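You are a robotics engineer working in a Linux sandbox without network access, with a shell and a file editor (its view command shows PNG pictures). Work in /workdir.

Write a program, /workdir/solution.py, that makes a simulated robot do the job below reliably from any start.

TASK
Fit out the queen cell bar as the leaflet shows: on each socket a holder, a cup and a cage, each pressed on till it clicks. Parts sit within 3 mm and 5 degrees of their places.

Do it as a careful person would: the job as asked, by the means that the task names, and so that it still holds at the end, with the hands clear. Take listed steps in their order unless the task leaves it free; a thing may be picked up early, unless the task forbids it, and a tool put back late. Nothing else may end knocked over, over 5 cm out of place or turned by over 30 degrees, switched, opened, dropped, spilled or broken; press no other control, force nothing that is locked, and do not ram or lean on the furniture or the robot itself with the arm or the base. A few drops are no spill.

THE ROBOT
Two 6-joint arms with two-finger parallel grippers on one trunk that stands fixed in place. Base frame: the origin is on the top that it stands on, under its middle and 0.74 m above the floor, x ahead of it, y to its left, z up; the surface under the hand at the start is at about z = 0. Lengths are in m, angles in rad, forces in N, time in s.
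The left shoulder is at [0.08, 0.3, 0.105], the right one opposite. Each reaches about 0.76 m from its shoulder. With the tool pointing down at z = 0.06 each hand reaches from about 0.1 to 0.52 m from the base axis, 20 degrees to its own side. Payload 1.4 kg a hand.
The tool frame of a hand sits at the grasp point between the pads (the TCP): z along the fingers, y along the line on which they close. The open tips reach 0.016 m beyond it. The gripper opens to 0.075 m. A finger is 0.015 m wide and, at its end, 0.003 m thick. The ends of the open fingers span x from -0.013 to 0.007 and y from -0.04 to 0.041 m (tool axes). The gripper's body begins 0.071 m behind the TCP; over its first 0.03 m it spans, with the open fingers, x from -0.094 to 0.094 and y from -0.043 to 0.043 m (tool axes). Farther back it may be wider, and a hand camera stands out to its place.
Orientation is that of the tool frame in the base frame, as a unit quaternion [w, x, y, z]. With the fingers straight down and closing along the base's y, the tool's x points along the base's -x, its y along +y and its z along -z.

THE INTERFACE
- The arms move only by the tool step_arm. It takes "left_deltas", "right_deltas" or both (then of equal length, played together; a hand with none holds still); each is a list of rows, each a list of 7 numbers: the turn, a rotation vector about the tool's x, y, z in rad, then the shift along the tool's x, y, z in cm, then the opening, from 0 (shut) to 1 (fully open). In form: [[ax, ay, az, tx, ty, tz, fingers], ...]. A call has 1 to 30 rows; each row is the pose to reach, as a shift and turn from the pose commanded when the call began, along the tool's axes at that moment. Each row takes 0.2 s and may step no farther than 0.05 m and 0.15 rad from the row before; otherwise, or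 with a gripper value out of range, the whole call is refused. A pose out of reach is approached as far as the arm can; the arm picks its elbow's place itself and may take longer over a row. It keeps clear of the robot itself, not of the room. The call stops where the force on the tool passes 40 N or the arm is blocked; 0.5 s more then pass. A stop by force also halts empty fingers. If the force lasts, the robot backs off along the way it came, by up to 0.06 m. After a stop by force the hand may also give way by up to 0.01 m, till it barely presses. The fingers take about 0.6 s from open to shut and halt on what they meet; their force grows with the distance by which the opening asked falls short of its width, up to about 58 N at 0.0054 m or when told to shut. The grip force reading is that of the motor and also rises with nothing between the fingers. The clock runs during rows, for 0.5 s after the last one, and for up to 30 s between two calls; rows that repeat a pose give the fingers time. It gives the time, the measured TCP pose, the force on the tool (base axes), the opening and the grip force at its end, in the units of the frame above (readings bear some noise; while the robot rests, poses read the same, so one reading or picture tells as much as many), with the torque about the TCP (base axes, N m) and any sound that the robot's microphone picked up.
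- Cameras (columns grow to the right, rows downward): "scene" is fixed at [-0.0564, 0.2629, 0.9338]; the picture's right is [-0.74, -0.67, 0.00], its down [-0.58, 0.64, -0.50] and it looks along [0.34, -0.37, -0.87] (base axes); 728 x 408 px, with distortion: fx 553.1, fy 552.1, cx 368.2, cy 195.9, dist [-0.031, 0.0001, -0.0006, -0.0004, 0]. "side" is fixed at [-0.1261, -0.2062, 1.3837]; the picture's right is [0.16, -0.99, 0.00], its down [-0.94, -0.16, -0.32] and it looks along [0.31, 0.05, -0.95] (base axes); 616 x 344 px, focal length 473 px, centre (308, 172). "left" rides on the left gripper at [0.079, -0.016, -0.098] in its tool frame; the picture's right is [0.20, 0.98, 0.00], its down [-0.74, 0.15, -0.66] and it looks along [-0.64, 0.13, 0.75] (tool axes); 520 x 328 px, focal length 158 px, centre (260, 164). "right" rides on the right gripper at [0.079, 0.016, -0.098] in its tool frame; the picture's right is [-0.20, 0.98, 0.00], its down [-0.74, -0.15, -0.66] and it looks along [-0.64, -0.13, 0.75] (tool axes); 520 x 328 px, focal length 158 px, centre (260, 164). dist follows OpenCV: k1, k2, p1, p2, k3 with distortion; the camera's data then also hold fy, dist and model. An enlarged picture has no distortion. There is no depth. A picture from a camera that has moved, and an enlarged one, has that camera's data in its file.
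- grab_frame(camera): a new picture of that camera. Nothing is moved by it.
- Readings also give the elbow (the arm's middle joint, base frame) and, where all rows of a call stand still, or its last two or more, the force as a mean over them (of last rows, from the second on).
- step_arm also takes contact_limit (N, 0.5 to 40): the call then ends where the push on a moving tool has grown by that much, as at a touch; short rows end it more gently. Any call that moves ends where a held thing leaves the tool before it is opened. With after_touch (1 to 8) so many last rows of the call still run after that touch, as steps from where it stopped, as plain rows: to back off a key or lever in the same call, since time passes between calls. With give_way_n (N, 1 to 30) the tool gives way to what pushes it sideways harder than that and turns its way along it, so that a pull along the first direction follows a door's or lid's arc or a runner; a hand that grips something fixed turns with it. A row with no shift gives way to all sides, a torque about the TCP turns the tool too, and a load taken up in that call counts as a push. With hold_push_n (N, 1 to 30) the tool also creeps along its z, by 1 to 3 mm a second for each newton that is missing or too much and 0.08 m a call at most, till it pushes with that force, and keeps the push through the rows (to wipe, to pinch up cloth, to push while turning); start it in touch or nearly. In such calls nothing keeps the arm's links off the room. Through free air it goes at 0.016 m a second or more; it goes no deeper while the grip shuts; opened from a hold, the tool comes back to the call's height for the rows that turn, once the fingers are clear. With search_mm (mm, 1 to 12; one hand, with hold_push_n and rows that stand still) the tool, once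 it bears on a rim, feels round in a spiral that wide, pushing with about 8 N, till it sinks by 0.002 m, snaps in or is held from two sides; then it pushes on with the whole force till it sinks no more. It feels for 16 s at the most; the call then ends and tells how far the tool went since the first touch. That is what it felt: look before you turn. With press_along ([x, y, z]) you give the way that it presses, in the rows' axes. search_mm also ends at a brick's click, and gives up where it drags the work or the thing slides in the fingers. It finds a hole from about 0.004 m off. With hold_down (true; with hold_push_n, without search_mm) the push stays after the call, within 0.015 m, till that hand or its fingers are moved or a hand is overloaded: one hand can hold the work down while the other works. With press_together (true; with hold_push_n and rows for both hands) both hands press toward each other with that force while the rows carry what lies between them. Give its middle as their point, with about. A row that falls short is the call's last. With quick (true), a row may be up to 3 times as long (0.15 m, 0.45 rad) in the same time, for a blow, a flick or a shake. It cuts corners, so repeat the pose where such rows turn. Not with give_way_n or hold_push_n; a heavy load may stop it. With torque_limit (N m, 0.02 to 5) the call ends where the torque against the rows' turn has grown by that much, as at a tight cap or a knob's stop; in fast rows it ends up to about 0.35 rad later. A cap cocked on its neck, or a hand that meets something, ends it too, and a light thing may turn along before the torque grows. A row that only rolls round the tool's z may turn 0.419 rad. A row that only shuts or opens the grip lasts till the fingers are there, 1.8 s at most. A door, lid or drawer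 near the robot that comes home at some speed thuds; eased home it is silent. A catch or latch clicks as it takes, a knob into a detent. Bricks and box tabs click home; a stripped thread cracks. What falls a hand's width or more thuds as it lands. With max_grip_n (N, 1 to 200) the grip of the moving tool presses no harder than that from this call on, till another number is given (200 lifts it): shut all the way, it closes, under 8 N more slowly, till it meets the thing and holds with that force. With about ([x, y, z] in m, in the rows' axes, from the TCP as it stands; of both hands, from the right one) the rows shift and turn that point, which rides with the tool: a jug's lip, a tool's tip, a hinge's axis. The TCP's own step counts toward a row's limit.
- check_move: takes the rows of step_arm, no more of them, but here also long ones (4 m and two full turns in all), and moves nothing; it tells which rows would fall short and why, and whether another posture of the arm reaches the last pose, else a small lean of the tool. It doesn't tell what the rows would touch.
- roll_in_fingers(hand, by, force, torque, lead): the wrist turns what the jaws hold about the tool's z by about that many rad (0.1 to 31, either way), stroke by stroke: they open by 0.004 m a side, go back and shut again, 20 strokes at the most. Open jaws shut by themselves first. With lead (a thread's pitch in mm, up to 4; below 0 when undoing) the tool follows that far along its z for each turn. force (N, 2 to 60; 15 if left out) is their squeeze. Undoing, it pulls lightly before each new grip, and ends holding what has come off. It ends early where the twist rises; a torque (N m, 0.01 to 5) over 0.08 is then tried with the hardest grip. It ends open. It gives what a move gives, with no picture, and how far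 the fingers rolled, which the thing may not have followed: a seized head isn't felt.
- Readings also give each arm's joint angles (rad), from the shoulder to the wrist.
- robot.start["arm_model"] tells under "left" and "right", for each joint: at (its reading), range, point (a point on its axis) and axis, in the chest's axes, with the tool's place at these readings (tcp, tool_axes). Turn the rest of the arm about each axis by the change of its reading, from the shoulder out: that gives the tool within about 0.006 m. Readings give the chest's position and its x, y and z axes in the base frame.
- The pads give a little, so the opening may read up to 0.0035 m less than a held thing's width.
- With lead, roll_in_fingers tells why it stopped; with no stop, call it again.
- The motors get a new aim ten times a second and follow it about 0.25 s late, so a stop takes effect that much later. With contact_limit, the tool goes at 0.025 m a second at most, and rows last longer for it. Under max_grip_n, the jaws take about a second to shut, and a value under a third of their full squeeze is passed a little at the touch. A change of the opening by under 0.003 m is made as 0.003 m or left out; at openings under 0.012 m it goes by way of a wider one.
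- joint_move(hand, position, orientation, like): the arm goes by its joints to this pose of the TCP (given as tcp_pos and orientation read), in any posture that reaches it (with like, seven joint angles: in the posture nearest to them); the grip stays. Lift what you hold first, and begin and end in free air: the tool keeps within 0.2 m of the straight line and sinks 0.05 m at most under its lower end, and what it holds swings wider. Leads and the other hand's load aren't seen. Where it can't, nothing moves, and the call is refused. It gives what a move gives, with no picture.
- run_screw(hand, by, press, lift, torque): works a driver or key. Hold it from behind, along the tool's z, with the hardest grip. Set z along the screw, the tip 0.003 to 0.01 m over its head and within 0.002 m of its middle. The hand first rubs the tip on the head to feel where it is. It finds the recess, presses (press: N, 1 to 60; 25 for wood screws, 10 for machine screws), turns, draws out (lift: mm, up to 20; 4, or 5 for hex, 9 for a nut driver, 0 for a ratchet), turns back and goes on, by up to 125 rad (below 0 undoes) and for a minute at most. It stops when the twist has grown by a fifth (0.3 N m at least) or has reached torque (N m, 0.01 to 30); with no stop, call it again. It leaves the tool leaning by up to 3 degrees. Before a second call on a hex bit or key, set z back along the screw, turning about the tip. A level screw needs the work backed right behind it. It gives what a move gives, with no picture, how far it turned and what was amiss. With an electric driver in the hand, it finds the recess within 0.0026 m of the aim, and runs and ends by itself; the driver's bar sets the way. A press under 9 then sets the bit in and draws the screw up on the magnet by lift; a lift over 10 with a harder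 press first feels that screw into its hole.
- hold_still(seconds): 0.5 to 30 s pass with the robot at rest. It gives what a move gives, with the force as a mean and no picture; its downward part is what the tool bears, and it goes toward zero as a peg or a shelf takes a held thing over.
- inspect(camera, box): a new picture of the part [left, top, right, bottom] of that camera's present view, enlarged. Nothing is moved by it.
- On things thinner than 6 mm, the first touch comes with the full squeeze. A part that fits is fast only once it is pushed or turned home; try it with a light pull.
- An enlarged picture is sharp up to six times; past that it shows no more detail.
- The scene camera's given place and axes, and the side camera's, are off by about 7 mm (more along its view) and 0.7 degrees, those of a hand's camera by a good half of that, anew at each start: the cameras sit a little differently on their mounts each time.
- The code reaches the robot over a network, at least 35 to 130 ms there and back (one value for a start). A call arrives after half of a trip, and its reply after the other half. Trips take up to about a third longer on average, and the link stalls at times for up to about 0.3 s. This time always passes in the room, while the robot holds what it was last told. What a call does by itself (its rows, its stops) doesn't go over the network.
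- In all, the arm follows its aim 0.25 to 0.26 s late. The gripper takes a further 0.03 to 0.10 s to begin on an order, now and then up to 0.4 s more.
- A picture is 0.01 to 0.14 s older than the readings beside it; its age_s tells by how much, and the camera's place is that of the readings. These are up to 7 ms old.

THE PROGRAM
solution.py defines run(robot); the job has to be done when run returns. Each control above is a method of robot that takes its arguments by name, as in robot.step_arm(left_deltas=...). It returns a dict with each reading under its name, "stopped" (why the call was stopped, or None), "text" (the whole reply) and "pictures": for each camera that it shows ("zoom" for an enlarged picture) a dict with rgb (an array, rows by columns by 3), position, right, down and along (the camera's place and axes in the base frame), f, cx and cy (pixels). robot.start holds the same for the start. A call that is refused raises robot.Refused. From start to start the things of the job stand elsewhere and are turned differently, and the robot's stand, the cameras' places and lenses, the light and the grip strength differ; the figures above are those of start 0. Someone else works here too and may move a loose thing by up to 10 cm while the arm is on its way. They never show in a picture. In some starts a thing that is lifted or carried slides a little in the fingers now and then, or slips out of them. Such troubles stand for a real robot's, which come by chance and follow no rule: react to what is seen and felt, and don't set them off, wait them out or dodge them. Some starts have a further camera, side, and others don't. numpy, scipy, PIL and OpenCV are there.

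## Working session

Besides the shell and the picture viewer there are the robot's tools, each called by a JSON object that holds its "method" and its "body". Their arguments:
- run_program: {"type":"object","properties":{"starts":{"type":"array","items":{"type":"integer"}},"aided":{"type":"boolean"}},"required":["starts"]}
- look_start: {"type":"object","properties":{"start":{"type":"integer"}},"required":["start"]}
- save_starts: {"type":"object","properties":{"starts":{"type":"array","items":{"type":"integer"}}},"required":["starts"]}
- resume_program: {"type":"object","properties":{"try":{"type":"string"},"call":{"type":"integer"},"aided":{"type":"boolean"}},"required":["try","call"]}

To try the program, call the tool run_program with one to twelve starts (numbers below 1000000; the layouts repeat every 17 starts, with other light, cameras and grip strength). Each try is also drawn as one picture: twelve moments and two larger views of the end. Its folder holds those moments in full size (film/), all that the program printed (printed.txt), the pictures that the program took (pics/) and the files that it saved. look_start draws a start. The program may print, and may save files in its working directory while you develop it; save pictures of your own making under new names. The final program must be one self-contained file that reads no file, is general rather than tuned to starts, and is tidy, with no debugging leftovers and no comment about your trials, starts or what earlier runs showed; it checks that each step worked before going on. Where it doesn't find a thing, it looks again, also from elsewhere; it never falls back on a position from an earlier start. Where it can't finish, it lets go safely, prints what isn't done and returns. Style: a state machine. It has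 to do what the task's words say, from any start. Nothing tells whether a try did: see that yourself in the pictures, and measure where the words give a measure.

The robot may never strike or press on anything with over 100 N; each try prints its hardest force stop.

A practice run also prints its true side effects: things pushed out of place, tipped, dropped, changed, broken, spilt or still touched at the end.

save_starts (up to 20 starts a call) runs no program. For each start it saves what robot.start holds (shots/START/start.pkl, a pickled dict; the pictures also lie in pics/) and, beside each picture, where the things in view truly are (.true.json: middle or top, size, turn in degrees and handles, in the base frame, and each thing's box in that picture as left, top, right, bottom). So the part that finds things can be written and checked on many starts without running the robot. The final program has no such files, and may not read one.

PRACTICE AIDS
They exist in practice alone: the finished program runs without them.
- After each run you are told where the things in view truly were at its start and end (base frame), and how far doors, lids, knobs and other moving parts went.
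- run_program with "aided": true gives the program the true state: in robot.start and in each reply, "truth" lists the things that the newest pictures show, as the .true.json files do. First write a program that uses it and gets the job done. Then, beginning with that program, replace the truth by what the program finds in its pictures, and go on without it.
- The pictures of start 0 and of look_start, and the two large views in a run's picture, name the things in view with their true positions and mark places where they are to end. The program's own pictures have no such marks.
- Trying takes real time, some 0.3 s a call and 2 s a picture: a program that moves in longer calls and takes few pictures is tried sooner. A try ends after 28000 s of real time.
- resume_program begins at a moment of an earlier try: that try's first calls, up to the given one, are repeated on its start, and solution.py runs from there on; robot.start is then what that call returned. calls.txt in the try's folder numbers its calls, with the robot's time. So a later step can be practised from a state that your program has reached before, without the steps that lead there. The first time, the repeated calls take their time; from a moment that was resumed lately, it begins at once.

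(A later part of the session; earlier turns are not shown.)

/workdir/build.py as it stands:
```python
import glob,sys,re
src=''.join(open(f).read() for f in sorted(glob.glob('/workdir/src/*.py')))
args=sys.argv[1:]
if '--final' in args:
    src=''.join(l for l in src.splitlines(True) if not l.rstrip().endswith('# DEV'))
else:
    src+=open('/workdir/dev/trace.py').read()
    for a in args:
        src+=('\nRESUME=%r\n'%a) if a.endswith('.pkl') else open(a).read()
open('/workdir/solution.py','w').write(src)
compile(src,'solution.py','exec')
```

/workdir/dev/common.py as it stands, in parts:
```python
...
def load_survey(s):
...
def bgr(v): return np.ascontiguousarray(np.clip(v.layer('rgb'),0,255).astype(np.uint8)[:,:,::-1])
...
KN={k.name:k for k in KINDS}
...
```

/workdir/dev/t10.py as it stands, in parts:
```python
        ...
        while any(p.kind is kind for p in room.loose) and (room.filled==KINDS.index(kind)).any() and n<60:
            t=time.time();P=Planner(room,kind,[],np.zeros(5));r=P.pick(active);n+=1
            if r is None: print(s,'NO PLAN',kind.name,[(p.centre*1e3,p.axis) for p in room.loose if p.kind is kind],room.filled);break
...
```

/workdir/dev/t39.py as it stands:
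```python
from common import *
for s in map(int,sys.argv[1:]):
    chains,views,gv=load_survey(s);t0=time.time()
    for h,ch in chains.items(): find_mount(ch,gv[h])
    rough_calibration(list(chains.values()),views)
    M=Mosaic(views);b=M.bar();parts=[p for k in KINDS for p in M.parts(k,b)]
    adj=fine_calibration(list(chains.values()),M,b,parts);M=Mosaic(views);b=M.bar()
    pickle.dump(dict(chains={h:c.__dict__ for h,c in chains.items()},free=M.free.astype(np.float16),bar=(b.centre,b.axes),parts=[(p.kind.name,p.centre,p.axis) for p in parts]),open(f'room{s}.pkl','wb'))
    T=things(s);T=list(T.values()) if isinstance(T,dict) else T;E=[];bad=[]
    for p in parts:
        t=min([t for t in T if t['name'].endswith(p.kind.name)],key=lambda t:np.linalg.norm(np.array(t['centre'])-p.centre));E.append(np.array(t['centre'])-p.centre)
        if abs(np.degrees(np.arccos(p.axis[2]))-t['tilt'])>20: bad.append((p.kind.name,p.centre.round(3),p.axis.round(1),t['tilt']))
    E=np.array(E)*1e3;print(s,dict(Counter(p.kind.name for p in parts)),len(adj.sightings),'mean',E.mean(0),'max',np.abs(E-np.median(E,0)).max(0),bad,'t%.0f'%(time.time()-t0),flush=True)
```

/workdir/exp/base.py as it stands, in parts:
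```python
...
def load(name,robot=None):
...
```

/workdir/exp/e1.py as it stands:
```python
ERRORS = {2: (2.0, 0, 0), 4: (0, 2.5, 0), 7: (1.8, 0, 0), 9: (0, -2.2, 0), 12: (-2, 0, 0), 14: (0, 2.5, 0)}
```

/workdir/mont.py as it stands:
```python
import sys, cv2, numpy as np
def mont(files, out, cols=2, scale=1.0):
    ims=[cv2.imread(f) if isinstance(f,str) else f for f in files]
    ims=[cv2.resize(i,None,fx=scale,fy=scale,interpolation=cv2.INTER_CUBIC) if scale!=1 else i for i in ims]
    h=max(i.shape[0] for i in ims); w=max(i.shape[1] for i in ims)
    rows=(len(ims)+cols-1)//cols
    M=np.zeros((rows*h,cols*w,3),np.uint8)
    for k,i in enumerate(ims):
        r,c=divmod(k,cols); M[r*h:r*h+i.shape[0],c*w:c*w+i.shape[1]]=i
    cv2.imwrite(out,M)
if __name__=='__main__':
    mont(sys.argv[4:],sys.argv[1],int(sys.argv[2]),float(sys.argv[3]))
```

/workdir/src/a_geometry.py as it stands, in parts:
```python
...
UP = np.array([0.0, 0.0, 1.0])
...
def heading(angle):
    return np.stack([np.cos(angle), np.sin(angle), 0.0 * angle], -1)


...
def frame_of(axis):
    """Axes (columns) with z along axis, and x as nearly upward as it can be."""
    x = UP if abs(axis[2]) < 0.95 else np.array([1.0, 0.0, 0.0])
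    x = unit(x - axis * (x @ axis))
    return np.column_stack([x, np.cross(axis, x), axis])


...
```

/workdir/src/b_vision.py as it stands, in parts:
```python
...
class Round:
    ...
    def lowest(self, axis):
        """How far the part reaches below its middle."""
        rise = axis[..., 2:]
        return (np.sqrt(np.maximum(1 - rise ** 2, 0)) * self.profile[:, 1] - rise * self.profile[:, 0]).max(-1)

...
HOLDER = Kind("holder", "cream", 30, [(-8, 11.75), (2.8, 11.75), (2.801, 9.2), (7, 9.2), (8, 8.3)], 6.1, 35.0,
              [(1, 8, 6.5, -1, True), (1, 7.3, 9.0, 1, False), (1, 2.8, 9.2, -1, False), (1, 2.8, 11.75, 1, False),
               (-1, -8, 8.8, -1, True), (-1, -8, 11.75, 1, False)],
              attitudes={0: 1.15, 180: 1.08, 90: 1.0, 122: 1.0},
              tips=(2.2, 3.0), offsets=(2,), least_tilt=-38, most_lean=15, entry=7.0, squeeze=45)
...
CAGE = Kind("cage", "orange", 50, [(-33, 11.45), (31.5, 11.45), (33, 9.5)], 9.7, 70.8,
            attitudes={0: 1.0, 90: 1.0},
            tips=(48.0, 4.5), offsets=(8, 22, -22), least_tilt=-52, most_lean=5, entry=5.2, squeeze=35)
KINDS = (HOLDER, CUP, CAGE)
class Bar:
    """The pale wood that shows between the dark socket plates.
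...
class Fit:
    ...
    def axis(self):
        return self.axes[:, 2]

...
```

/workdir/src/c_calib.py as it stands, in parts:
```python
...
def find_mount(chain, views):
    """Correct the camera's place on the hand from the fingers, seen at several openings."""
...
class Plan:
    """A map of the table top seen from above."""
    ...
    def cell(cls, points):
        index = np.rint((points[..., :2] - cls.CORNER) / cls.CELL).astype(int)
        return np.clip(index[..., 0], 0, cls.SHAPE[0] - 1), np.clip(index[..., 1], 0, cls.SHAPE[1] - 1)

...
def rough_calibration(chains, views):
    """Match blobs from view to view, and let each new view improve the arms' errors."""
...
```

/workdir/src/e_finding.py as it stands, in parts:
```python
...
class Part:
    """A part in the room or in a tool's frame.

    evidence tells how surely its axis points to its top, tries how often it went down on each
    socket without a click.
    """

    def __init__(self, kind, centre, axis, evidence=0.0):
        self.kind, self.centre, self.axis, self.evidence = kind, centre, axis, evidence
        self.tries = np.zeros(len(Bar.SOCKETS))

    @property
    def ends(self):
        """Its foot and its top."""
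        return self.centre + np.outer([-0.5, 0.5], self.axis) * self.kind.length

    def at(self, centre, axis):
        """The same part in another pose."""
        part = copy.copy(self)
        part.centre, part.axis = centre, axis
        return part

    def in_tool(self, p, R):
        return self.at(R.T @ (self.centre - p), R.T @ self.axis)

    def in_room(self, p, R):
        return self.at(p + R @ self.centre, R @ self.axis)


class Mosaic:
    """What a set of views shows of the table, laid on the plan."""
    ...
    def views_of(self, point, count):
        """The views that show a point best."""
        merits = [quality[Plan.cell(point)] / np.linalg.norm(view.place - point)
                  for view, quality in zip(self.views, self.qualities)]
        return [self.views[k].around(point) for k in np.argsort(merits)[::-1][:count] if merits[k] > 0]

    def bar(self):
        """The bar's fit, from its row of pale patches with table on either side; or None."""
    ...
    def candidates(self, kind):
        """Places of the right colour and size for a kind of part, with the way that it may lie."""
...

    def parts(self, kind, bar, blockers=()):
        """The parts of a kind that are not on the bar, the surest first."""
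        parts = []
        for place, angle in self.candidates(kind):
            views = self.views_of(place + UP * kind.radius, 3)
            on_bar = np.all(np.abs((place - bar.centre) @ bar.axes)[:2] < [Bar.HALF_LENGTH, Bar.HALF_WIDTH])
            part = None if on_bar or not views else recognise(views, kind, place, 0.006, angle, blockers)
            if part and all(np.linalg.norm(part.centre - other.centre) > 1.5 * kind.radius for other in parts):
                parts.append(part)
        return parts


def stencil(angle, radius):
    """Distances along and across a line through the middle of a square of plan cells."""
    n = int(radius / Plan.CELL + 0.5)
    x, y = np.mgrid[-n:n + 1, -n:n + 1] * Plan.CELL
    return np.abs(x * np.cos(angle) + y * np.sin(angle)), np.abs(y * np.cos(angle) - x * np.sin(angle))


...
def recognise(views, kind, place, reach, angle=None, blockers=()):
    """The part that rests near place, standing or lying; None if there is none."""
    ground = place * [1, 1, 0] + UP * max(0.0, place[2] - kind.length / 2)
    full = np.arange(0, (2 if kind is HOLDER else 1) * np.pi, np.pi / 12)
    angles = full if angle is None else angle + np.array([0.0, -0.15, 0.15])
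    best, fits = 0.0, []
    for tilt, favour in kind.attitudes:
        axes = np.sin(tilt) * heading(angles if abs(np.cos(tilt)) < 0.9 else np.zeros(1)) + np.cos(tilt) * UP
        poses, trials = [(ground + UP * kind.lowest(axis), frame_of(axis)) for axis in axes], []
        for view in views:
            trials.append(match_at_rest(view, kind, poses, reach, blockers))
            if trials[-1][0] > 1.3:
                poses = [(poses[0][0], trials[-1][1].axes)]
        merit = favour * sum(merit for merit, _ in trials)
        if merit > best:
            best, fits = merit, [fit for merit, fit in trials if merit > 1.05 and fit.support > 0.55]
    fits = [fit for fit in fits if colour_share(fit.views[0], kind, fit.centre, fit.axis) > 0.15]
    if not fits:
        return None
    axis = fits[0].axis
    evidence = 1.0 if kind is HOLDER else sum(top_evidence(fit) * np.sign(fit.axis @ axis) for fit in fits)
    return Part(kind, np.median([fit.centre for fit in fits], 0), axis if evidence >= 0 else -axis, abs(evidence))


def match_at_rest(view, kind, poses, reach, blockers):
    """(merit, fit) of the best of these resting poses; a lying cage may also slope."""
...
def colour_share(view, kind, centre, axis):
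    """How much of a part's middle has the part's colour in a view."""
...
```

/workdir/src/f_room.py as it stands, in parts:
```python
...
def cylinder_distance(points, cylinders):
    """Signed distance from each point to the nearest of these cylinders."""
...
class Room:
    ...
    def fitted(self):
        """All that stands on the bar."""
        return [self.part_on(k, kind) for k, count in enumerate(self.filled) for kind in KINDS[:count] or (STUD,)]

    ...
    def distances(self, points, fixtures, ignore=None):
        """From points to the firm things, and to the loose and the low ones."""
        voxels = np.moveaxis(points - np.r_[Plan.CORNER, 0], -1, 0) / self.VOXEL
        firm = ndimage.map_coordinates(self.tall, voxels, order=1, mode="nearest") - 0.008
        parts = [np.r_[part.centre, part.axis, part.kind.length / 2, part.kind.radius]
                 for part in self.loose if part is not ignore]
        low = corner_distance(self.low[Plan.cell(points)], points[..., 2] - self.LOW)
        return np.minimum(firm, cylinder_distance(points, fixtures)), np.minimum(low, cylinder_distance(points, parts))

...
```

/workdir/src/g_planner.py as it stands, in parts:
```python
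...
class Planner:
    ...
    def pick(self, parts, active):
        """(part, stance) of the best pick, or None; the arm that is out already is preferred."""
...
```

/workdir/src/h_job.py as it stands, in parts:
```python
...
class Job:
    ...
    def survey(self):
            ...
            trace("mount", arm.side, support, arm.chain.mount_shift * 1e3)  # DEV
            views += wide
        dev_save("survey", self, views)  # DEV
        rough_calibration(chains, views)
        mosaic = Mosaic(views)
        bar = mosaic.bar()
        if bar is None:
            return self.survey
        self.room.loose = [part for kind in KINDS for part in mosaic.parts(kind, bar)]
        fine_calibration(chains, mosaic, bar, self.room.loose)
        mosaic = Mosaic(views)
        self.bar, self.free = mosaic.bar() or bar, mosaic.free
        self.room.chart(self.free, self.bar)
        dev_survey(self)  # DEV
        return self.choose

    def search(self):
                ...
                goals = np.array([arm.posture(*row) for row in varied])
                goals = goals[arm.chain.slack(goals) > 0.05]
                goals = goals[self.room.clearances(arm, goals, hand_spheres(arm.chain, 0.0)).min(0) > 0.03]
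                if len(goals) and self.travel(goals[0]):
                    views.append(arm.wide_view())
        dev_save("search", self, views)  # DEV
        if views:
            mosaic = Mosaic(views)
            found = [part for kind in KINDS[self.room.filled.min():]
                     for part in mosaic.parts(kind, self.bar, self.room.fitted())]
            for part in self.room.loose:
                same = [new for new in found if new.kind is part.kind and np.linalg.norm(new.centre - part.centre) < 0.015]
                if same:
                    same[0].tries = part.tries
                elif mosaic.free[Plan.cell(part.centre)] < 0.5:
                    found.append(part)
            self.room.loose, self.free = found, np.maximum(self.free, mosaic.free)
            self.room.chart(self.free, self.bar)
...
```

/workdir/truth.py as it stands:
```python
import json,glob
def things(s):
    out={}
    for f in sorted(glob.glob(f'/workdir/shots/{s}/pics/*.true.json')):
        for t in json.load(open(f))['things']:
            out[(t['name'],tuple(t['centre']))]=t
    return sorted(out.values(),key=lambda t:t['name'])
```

```bash
cd /workdir/dev; cat > t40.py <<'E'
from common import *
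import os
def mosaic(s):
    chains,views,gv=load_survey(s)
    d=pickle.load(open(f'room{s}.pkl','rb'))
    for h,ch in chains.items(): find_mount(ch,gv[h])
    rough_calibration(list(chains.values()),views)
    M=Mosaic(views);return M,M.bar()
if __name__=='__main__':
  ims=[]
  for s,cases in ((0,[('holder',.53,.1)]),(1,[('cup',.42,-.38)]),(3,[('holder',.13,-.41)]),(7,[('holder',.46,.45),('cup',.38,-.24)]),(11,[('holder',.53,0)]),(15,[('holder',.14,-.41)])):
    M,b=mosaic(s)
    if s==11: print([(t['name'],t['centre']) for t in things(11) if t['name'].endswith(('cage','holder'))],M.candidates(CAGE))
    for k,x,y in cases:
        kind=KN[k];place,angle=min(M.candidates(kind),key=lambda c:np.linalg.norm(c[0]-[x,y,0]));views=M.views_of(place+UP*kind.radius,3)
        print(s,k,place)
        for tilt,fav in kind.attitudes:
            axes=np.sin(tilt)*heading(np.arange(0,6.28,np.pi/12) if abs(np.cos(tilt))<.9 else np.zeros(1))+np.cos(tilt)*UP
            poses=[(place+UP*kind.lowest(a),frame_of(a)) for a in axes];o=''
            for v in views:
                m,f=match_at_rest(v,kind,poses,.006,());o+=' | %.2f %.2f c%.2f'%(m-f.support,f.support,colour_share(v,kind,f.centre,f.axis)) if f else ' | -'
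            print('   %d'%np.degrees(tilt),o)
        for v in views: ims.append(cv2.resize(bgr(v),(170,170),interpolation=cv2.INTER_CUBIC))
  mont(ims,'/workdir/v/a.png',9,1)
E
python3 t40.py
```

```text
0 holder [0.54 0.1  0.  ]
   0  | 0.57 0.76 c0.78 | 0.63 0.74 c0.88 | 0.64 0.70 c0.96
   180  | 0.27 0.55 c0.63 | 0.25 0.33 c0.81 | 0.32 0.55 c0.93
   90  | 0.70 0.98 c0.92 | 0.71 0.96 c0.96 | 0.74 0.98 c1.00
   122  | 0.71 0.89 c0.94 | 0.67 0.94 c0.93 | 0.67 0.89 c0.82
1 cup [ 0.41 -0.38  0.  ]
   0  | 0.27 0.35 c0.13 | 0.21 0.25 c0.09 | -
   180  | 0.56 0.46 c0.11 | 0.55 0.45 c0.05 | 0.60 0.68 c0.15
   90  | 0.52 0.44 c0.26 | 0.47 0.49 c0.03 | 0.43 0.37 c0.16
3 holder [ 0.13 -0.41  0.  ]
   0  | 0.27 0.28 c1.00
   180  | 0.27 0.30 c0.97
   90  | 0.73 0.61 c0.86
   122  | 0.74 0.57 c0.86
7 holder [0.46 0.45 0.  ]
   0  | 0.72 0.75 c0.90 | 0.57 0.68 c0.88 | 0.68 0.79 c0.86
   180  | 0.46 0.65 c0.96 | 0.31 0.59 c0.70 | 0.28 0.62 c0.83
   90  | 0.79 0.93 c0.90 | 0.74 1.00 c0.92 | 0.69 0.84 c0.94
   122  | 0.78 0.96 c0.98 | 0.73 1.00 c0.94 | 0.65 0.90 c0.84
7 cup [ 0.37 -0.23  0.  ]
   0  | - | - | -
   180  | 0.53 0.46 c0.00 | 0.61 0.52 c0.05 | 0.60 0.55 c0.21
   90  | 0.42 0.47 c0.09 | 0.45 0.51 c0.11 | 0.44 0.43 c0.19
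[('cell cage', [0.418, -0.067, 0.012]), ('cell cage', [0.462, -0.26, 0.012]), ('cell cage', [0.38, -0.131, 0.012]), ('cell cage', [0.109, -0.42, 0.012]), ('cell cage', [0.437, -0.429, 0.012]), ('cup holder', [0.16, 0.002, 0.008]), ('cup holder', [0.269, 0.045, 0.008]), ('cup holder', [0.212, 0.031, 0.008]), ('cup holder', [0.354, -0.263, 0.008]), ('cup holder', [0.531, -0.01, 0.008])] [(array([ 0.45, -0.43,  0.  ]), np.float64(2.6179938779914944)), (array([ 0.38, -0.13,  0.  ]), np.float64(2.0943951023931953)), (array([ 0.47, -0.26,  0.  ]), np.float64(2.9670597283903604)), (array([ 0.42, -0.06,  0.  ]), np.float64(0.0)), (array([ 0.09, -0.46,  0.  ]), None), (array([ 0.1 , -0.44,  0.  ]), np.float64(0.8726646259971648)), (array([ 0.41, -0.14,  0.  ]), np.float64(0.3490658503988659)), (array([ 0.4 , -0.04,  0.  ]), np.float64(1.2217304763960306)), (array([ 0.36, -0.12,  0.  ]), np.float64(0.8726646259971648)), (array([ 0.45, -0.08,  0.  ]), np.float64(1.7453292519943295)), (array([ 0.41, -0.08,  0.  ]), np.float64(2.0943951023931953)), (array([ 0.47, -0.42,  0.  ]), np.float64(1.3962634015954636))]
11 holder [ 0.53 -0.    0.  ]
   0  | 0.61 0.80 c0.97 | 0.63 0.70 c0.97 | 0.62 0.70 c0.97
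   180  | 0.50 0.76 c0.97 | 0.38 0.68 c0.87 | 0.32 0.68 c0.87
   90  | 0.80 0.95 c1.00 | 0.77 1.00 c0.99 | 0.75 0.98 c1.00
   122  | 0.79 0.94 c1.00 | 0.78 0.98 c1.00 | 0.74 0.86 c0.99
15 holder [ 0.14 -0.42  0.  ]
   0  | 0.53 0.56 c0.92
   180  | 0.29 0.41 c0.89
   90  | 0.65 0.69 c0.81
   122  | 0.63 0.81 c0.81
```

View /workdir/v/a.png

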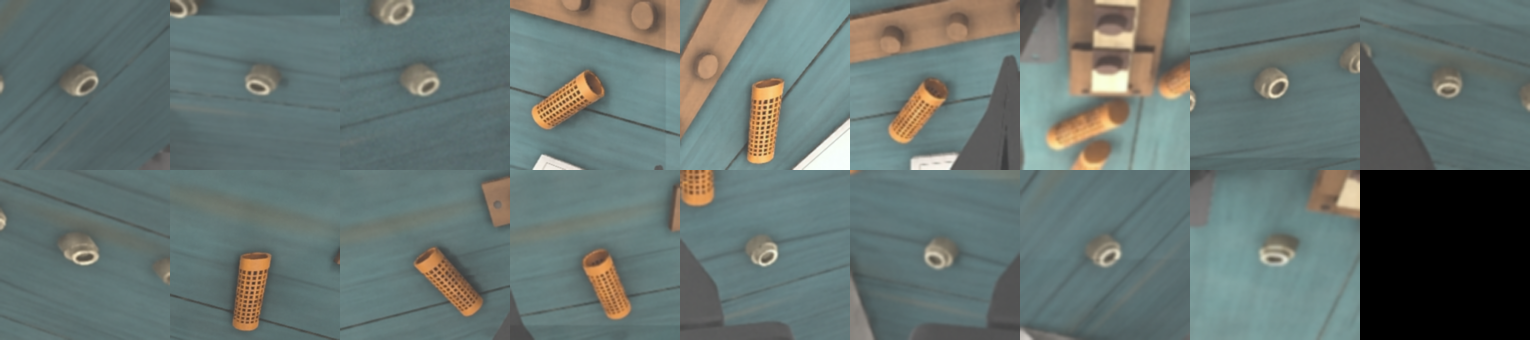

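```bash
cd /workdir; cat > dev/sub.py <<'E'
def sub(p,*pairs):
    p='/workdir/'+p;s=open(p).read()
    for a,b in zip(pairs[::2],pairs[1::2]):
        assert s.count(a)==1,(p,a,s.count(a))
        s=s.replace(a,b)
    open(p,'w').write(s)
def between(p,a,b,new):
    p='/workdir/'+p;s=open(p).read();i=s.index(a);j=s.index(b,i) if b else len(s)
    open(p,'w').write(s[:i]+new+s[j:])
E
cd dev; python3 - <<'E'
from sub import *
sub('src/b_vision.py',"{0: 1.15, 180: 1.08","{0: 1.4, 180: 1.1")
between('src/e_finding.py','    def parts(self, kind','def stencil','''    def parts(self, kinds, bar, blockers=()):
        """The parts of these kinds that are not on the bar, the largest first."""
        parts = []
        for kind in sorted(kinds, key=lambda kind: -kind.length):
            for place, angle in self.candidates(kind):
                views = self.views_of(place + UP * kind.radius, 3)
                on_bar = np.all(np.abs((place - bar.centre) @ bar.axes)[:2] < [Bar.HALF_LENGTH + 0.02, Bar.HALF_WIDTH])
                part = None if on_bar or not views else recognise(views, kind, place, 0.006, angle, blockers)
                if part and cylinder_distance(part.centre, [other.cylinder for other in parts]) > 0.3 * kind.radius:
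                    parts.append(part)
        return parts


''')
sub('src/e_finding.py',"fit.centre, fit.axis) > 0.15]","fit.centre, fit.axis) > 0.15 + 0.15 * fit.axis[2] ** 2]",
'''    def at(self, centre''','''    @property
    def cylinder(self):
        return np.r_[self.centre, self.axis, self.kind.length / 2, self.kind.radius]

    def at(self, centre''')
sub('src/f_room.py','''        parts = [np.r_[part.centre, part.axis, part.kind.length / 2, part.kind.radius]
                 for part in self.loose if part is not ignore]
''','''        parts = [part.cylinder for part in self.loose if part is not ignore]
''')
sub('src/h_job.py',"[part for kind in KINDS for part in mosaic.parts(kind, bar)]","mosaic.parts(KINDS, bar)",
'''[part for kind in KINDS[self.room.filled.min():]
                     for part in mosaic.parts(kind, self.bar, self.room.fitted())]''',"mosaic.parts(KINDS[self.room.filled.min():], self.bar, self.room.fitted())")
sub('dev/t39.py',"[p for k in KINDS for p in M.parts(k,b)]","M.parts(KINDS,b)")
sub('dev/t10.py',"r=P.pick(active)","r=P.pick([p for p in room.loose if p.kind is kind],active)")
E
(OMP_NUM_THREADS=1 python3 t39.py 0 1 3 4 > /tmp/a.txt 2>&1 &  OMP_NUM_THREADS=1 python3 t39.py 7 11 14 15 > /tmp/b.txt 2>&1; wait); cat /tmp/a.txt /tmp/b.txt; python3 t32.py holder cup cage; cat > t41.py <<'E'
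from t40 import *
M,b=mosaic(11);ims=[]
for v in M.views_of(np.array([.1,-.43,.012]),6): ims.append(cv2.resize(bgr(v),(250,250),interpolation=cv2.INTER_CUBIC))
c=Plan.cell(np.array([.1,-.43]));ims.append(cv2.resize(np.dstack([(255*x[c[0]-40:c[0]+40,c[1]-40:c[1]+40]).astype(np.uint8) for x in(M.free,M.colours[HOLDER],M.colours[CAGE])]),(250,250)))
mont(ims,'/workdir/v/a.png',7,1)
E
python3 t41.py
```

```text
0 {'cage': 5, 'holder': 5, 'cup': 5} 104 mean [11.79 -2.01  0.33] max [4.21 1.25 2.16] [] t22
1 {'cage': 5, 'holder': 5, 'cup': 5} 121 mean [-9.58 -1.28 -0.13] max [2.8  0.78 2.67] [] t24
3 {'cage': 5, 'holder': 5, 'cup': 5} 94 mean [-0.35 -0.55 -0.18] max [2.02 2.05 3.02] [] t27
4 {'cage': 5, 'holder': 5, 'cup': 5} 95 mean [16.21  4.4   0.2 ] max [2.25 6.48 2.91] [] t18
7 {'cage': 5, 'holder': 5, 'cup': 5} 100 mean [-1.78  4.09  0.07] max [2.83 5.77 1.95] [] t21
11 {'cage': 4, 'holder': 5, 'cup': 5} 110 mean [10.1  -1.59  0.54] max [123.73  48.95   2.66] [] t19
14 {'cage': 5, 'holder': 5, 'cup': 5} 116 mean [ 1.1  -3.92  0.39] max [1.92 1.17 1.78] [] t28
15 {'cage': 5, 'holder': 5, 'cup': 5} 104 mean [0.97 6.84 0.73] max [2.91 2.33 3.3 ] [] t20
12_0 80 holder 122 none; 
[(('cage', 0, 'ok'), 24), (('cage', 90, 'ok'), 9), (('cup', 0, 'ok'), 9), (('cup', 90, 'ok'), 25), (('holder', 0, 'ok'), 44), (('holder', 120, 'none'), 1), (('holder', 120, 'ok'), 11), (('holder', 180, 'ok'), 3)]
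```

View /workdir/v/a.png

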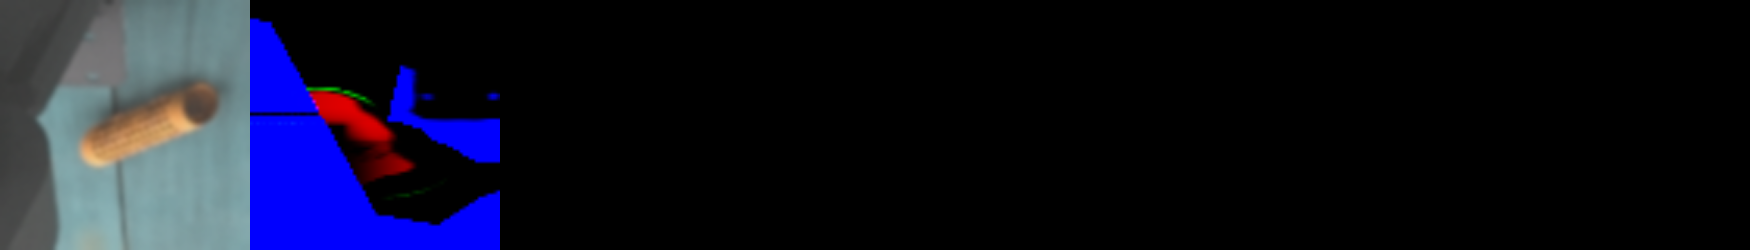

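```bash
cd /workdir/dev; (OMP_NUM_THREADS=1 python3 t10.py 0 1 3 > /tmp/a.txt 2>&1 &  OMP_NUM_THREADS=1 python3 t10.py 7 14 15 > /tmp/b.txt 2>&1; wait); cat /tmp/a.txt /tmp/b.txt | cut -c1-190; cd ..; python3 build.py exp/e1.py
```

```text
0 ops 29 [3 3 3 3 3] t 17 route 2
  cup r p[ 285. -177.   20.] b219 t15 l10 g18 c4.9 sNone -> r p[ 194. -395.   20.] b105 t12 l0 g24 c7.6 sNone 3 3 t0.4 0.4 0.1
1 ops 31 [3 3 3 3 3] t 22 route 2
  holder r p[343.   7.  19.] b315 t-15 l0 g36 c0.8 sNone -> r p[ 136. -344.   46.] b105 t-15 l0 g36 c3.8 s4 1 3 t0.5 0.4 0.1
  holder r p[219. 137.  20.] b0 t-15 l0 g36 c1.0 sNone -> r p[ 137. -286.   46.] b150 t-14 l0 g36 c3.8 s3 3 3 t0.5 0.4 0.2
  cup r p[ 250. -144.   24.] b105 t-0 l0 g24 c0.7 sNone -> r p[ 135. -342.   62.] b105 t-0 l0 g24 c2.1 s4 1 1 t0.1 0.1 0.0
  cup r p[ 196. -286.   25.] b135 t-15 l0 g24 c0.6 sNone -> r p[ 138. -287.   63.] b150 t-15 l0 g24 c4.3 s3 3 1 t0.8 0.6 0.0
  cage r p[ 222. -172.   64.] b105 t-0 l0 g35 c0.0 sNone -> r p[ 136. -229.  102.] b180 t-0 l0 g35 c2.3 s2 3 3 t0.1 0.0 0.0
  cage r p[ 222. -172.   64.] b105 t-0 l0 g35 c0.0 sNone -> r p[ 135. -342.  102.] b120 t-0 l0 g35 c3.9 s4 3 3 t0.3 0.3 0.0
3 NO PLAN cage [(array([ 193.41, -383.64,   12.78]), array([-0.51, -0.86, -0.08]))] [3 3 3 2 3]
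3 ops 29 [3 3 3 2 3] t 30 route 2
  cup l p[281. 163.  18.] b184 t44 l0 g24 c3.1 sNone -> l p[309. 230.  20.] b255 t-38 l0 g24 c3.5 sNone 3 3 t0.4 0.3 0.1
7 ops 31 [3 3 3 3 3] t 20 route 1
14 ops 30 [3 3 3 3 3] t 19 route 2
15 ops 32 [3 3 3 3 3] t 22 route 2
```

{"method": "run_program", "body": {"starts": [0,1,4,7], "aided": true}}

```text
start 0: the program ran to its end; ended at 3726 s after 4257 calls; force stops 0; side effects: none; picture: runs/017_start0/film.png
truly, at the start (base frame, m): cup holder middle [0.316, -0.032, 0.008], turned -165.0 degrees; queen cell cup middle [0.212, 0.136, 0.006], turned 10.0 degrees; cell cage middle [0.324, 0.038, 0.012], turned 161.0 degrees; cup holder middle [0.432, -0.169, 0.008], turned 177.0 degrees; queen cell cup middle [0.26, 0.051, 0.006], turned -66.0 degrees; cell cage middle [0.207, -0.55, 0.012], turned -149.0 degrees; cup holder middle [0.367, 0.173, 0.008], turned -149.0 degrees; queen cell cup middle [0.462, -0.306, 0.006], turned -175.0 degrees; cell cage middle [0.319, -0.215, 0.012], turned 107.0 degrees; cup holder middle [0.465, 0.058, 0.008], turned -5.0 degrees; queen cell cup middle [0.397, 0.068, 0.006], turned 55.0 degrees; cell cage middle [0.429, -0.091, 0.012], turned 141.0 degrees; cup holder middle [0.548, 0.096, 0.008], turned 151.0 degrees; queen cell cup middle [0.406, -0.282, 0.006], turned -50.0 degrees; cell cage middle [0.429, -0.427, 0.012], turned -33.0 degrees; leaflet middle [0.612, -0.244, 0.133], turned -97.0 degrees
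truly, at the end (base frame, m): cup holder middle [0.235, -0.068, 0.035], turned -105.0 degrees; queen cell cup middle [0.212, 0.136, 0.006], turned 10.0 degrees; cell cage middle [0.324, 0.038, 0.012], turned 161.0 degrees; cup holder middle [0.235, -0.236, 0.035], turned -93.0 degrees; queen cell cup middle [0.316, -0.153, 0.006], turned 177.0 degrees; cell cage middle [0.207, -0.55, 0.012], turned -149.0 degrees; cup holder middle [0.235, -0.124, 0.035], turned 3.0 degrees; queen cell cup middle [0.462, -0.306, 0.006], turned -175.0 degrees; cell cage middle [0.315, -0.218, 0.011], turned 101.0 degrees; cup holder middle [0.235, -0.18, 0.035], turned 64.0 degrees; queen cell cup middle [0.311, -0.042, 0.006], turned 14.0 degrees; cell cage middle [0.429, -0.091, 0.012], turned 141.0 degrees; cup holder middle [0.232, -0.26, 0.032], turned 11.0 degrees; queen cell cup middle [0.302, -0.075, 0.006], turned 45.0 degrees; cell cage middle [0.429, -0.427, 0.012], turned -33.0 degrees; cell bar middle [0.235, -0.18, 0.024], turned -90.0 degrees
Not done: the holder on socket 5 didn't click.
Not done: no cup on sockets [1, 2, 3, 4, 5].
Not done: no cage on sockets [1, 2, 3, 4, 5].
END [1 1 1 1 1] {'survey': 1, 'choose': 1001, 'approach': 71, 'grasp': 41, 'carry': 121, 'align': 10, 'press': 9, 'release': 5, 'withdraw': 5, 'set_down': 34, 'regrip': 3, 'search': 3}

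start 1: the program ran to its end; ended at 3334 s after 4344 calls; force stops 0; side effects: none; picture: runs/017_start1/film.png
truly, at the start (base frame, m): cup holder middle [0.233, 0.193, 0.008], turned 73.0 degrees; queen cell cup middle [0.394, 0.077, 0.006], turned -86.0 degrees; cell cage middle [0.284, -0.376, 0.012], turned -176.0 degrees; cup holder middle [0.285, 0.069, 0.008], turned -167.0 degrees; queen cell cup middle [0.523, 0.11, 0.006], turned -114.0 degrees; cell cage middle [0.325, -0.029, 0.012], turned -27.0 degrees; cup holder middle [0.317, -0.156, 0.008], turned -135.0 degrees; queen cell cup middle [0.41, -0.119, 0.006], turned 104.0 degrees; cell cage middle [0.417, -0.4, 0.012], turned 41.0 degrees; cup holder middle [0.346, 0.067, 0.008], turned -73.0 degrees; queen cell cup middle [0.275, -0.175, 0.006], turned -142.0 degrees; cell cage middle [0.286, -0.296, 0.033], turned -75.0 degrees; cup holder middle [0.454, -0.12, 0.008], turned 99.0 degrees; queen cell cup middle [0.397, -0.169, 0.006], turned 179.0 degrees; cell cage middle [0.284, -0.242, 0.011], turned -167.0 degrees; leaflet middle [0.601, -0.235, 0.133], turned -96.0 degrees
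truly, at the end (base frame, m): cup holder middle [0.304, -0.34, 0.037], turned -103.0 degrees; queen cell cup middle [0.479, -0.202, 0.01], turned -171.0 degrees; cell cage middle [0.284, -0.376, 0.012], turned -176.0 degrees; cup holder middle [0.431, -0.231, 0.02], turned -126.0 degrees; queen cell cup middle [0.521, 0.11, 0.006], turned 155.0 degrees; cell cage middle [0.326, -0.029, 0.011], turned -27.0 degrees; cup holder middle [0.473, -0.195, 0.014], turned -150.0 degrees; queen cell cup middle [0.394, -0.275, 0.022], turned -179.0 degrees; cell cage middle [0.417, -0.4, 0.012], turned 41.0 degrees; cup holder middle [0.346, -0.303, 0.032], turned -144.0 degrees; queen cell cup middle [0.275, -0.175, 0.006], turned -142.0 degrees; cell cage middle [0.31, -0.32, 0.017], turned -103.0 degrees; cup holder middle [0.388, -0.267, 0.026], turned -18.0 degrees; queen cell cup middle [0.216, -0.135, 0.021], turned 126.0 degrees; cell cage middle [0.286, -0.242, 0.012], turned -168.0 degrees; cell bar middle [0.382, -0.259, 0.029], turned -139.0 degrees
Not done: no cup on sockets [1, 2, 4, 5].
Not done: no cage on sockets [1, 2, 3, 4, 5].
END [1 1 2 1 1] {'survey': 1, 'choose': 1001, 'approach': 97, 'grasp': 38, 'carry': 139, 'align': 46, 'press': 9, 'release': 6, 'set_down': 28, 'recover': 6, 'withdraw': 2, 'search': 5}

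start 4: the program ran to its end; ended at 3496 s after 4265 calls; force stops 0; side effects: none; picture: runs/017_start4/film.png
truly, at the start (base frame, m): cup holder middle [0.092, 0.015, 0.008], turned 154.0 degrees; queen cell cup middle [0.383, -0.019, 0.006], turned -39.0 degrees; cell cage middle [0.223, -0.485, 0.012], turned -32.0 degrees; cup holder middle [0.481, 0.165, 0.008], turned -132.0 degrees; queen cell cup middle [0.304, -0.195, 0.006], turned 2.0 degrees; cell cage middle [0.436, -0.43, 0.012], turned -28.0 degrees; cup holder middle [0.372, 0.039, 0.008], turned -130.0 degrees; queen cell cup middle [0.351, -0.077, 0.006], turned -9.0 degrees; cell cage middle [0.312, -0.263, 0.018], turned -174.0 degrees; cup holder middle [0.256, 0.164, 0.008], turned -61.0 degrees; queen cell cup middle [0.332, 0.205, 0.006], turned 1.0 degrees; cell cage middle [0.427, -0.299, 0.012], turned 74.0 degrees; cup holder middle [0.45, 0.065, 0.008], turned 173.0 degrees; queen cell cup middle [0.299, 0.178, 0.006], turned -131.0 degrees; cell cage middle [0.359, -0.634, 0.012], turned -147.0 degrees; cell bar middle [0.235, -0.18, 0.024], turned -90.0 degrees
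truly, at the end (base frame, m): cup holder middle [0.235, -0.236, 0.035], turned 76.0 degrees; queen cell cup middle [0.235, -0.068, 0.045], turned -136.0 degrees; cell cage middle [0.223, -0.485, 0.012], turned -32.0 degrees; cup holder middle [0.235, -0.292, 0.035], turned -58.0 degrees; queen cell cup middle [0.304, -0.194, 0.006], turned -85.0 degrees; cell cage middle [0.436, -0.43, 0.012], turned -28.0 degrees; cup holder middle [0.235, -0.068, 0.035], turned -71.0 degrees; queen cell cup middle [0.306, -0.285, 0.006], turned 149.0 degrees; cell cage middle [0.312, -0.263, 0.018], turned -174.0 degrees; cup holder middle [0.235, -0.18, 0.035], turned -172.0 degrees; queen cell cup middle [0.285, -0.089, 0.006], turned -169.0 degrees; cell cage middle [0.427, -0.299, 0.012], turned 74.0 degrees; cup holder middle [0.235, -0.124, 0.035], turned -24.0 degrees; queen cell cup middle [0.275, -0.141, 0.006], turned -106.0 degrees; cell cage middle [0.359, -0.634, 0.012], turned -147.0 degrees; cell bar middle [0.235, -0.18, 0.024], turned -90.0 degrees
Not done: no cup on sockets [2, 3, 4, 5].
Not done: no cage on sockets [1, 2, 3, 4, 5].
END [2 1 1 1 1] {'survey': 1, 'choose': 1001, 'approach': 58, 'grasp': 41, 'carry': 114, 'align': 25, 'press': 11, 'release': 6, 'withdraw': 8, 'set_down': 31, 'search': 3}

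start 7: the program ran to its end; ended at 3400 s after 4214 calls; force stops 1, the hardest at 40 N; side effects: none; picture: runs/017_start7/film.png
truly, at the start (base frame, m): cup holder middle [0.405, 0.297, 0.008], turned 111.0 degrees; queen cell cup middle [0.431, 0.208, 0.006], turned 27.0 degrees; cell cage middle [0.14, 0.043, 0.012], turned 57.0 degrees; cup holder middle [0.459, 0.375, 0.008], turned -51.0 degrees; queen cell cup middle [0.339, 0.537, 0.006], turned 94.0 degrees; cell cage middle [0.357, 0.17, 0.012], turned -173.0 degrees; cup holder middle [0.46, 0.458, 0.008], turned -165.0 degrees; queen cell cup middle [0.289, 0.167, 0.006], turned -176.0 degrees; cell cage middle [0.284, -0.001, 0.011], turned 166.0 degrees; cup holder middle [0.45, 0.54, 0.008], turned 21.0 degrees; queen cell cup middle [0.263, 0.552, 0.006], turned -127.0 degrees; cell cage middle [0.136, -0.147, 0.012], turned -125.0 degrees; cup holder middle [0.336, 0.259, 0.008], turned -122.0 degrees; queen cell cup middle [0.303, 0.104, 0.006], turned 57.0 degrees; cell cage middle [0.398, -0.222, 0.012], turned 108.0 degrees; cell bar middle [0.235, 0.17, 0.024], turned -90.0 degrees
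truly, at the end (base frame, m): cup holder middle [0.235, 0.226, 0.035], turned -144.0 degrees; queen cell cup middle [0.161, 0.199, 0.006], turned -179.0 degrees; cell cage middle [0.14, 0.043, 0.012], turned 57.0 degrees; cup holder middle [0.235, 0.17, 0.035], turned 39.0 degrees; queen cell cup middle [0.304, 0.255, 0.006], turned 6.0 degrees; cell cage middle [0.355, 0.169, 0.011], turned -172.0 degrees; cup holder middle [0.235, 0.114, 0.035], turned -90.0 degrees; queen cell cup middle [0.289, 0.167, 0.006], turned -176.0 degrees; cell cage middle [0.284, -0.001, 0.011], turned 166.0 degrees; cup holder middle [0.235, 0.058, 0.035], turned -69.0 degrees; queen cell cup middle [0.299, 0.312, 0.006], turned 120.0 degrees; cell cage middle [0.136, -0.147, 0.012], turned -125.0 degrees; cup holder middle [0.235, 0.282, 0.035], turned -18.0 degrees; queen cell cup middle [0.303, 0.104, 0.006], turned 57.0 degrees; cell cage middle [0.398, -0.222, 0.012], turned 108.0 degrees; cell bar middle [0.235, 0.17, 0.024], turned -90.0 degrees
Not done: no cup on sockets [1, 2, 3, 4, 5].
Not done: no cage on sockets [1, 2, 3, 4, 5].
END [1 1 1 1 1] {'survey': 1, 'choose': 1001, 'approach': 181, 'grasp': 30, 'carry': 84, 'align': 8, 'press': 6, 'release': 5, 'set_down': 23, 'withdraw': 3, 'search': 4, 'recover': 1}
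```

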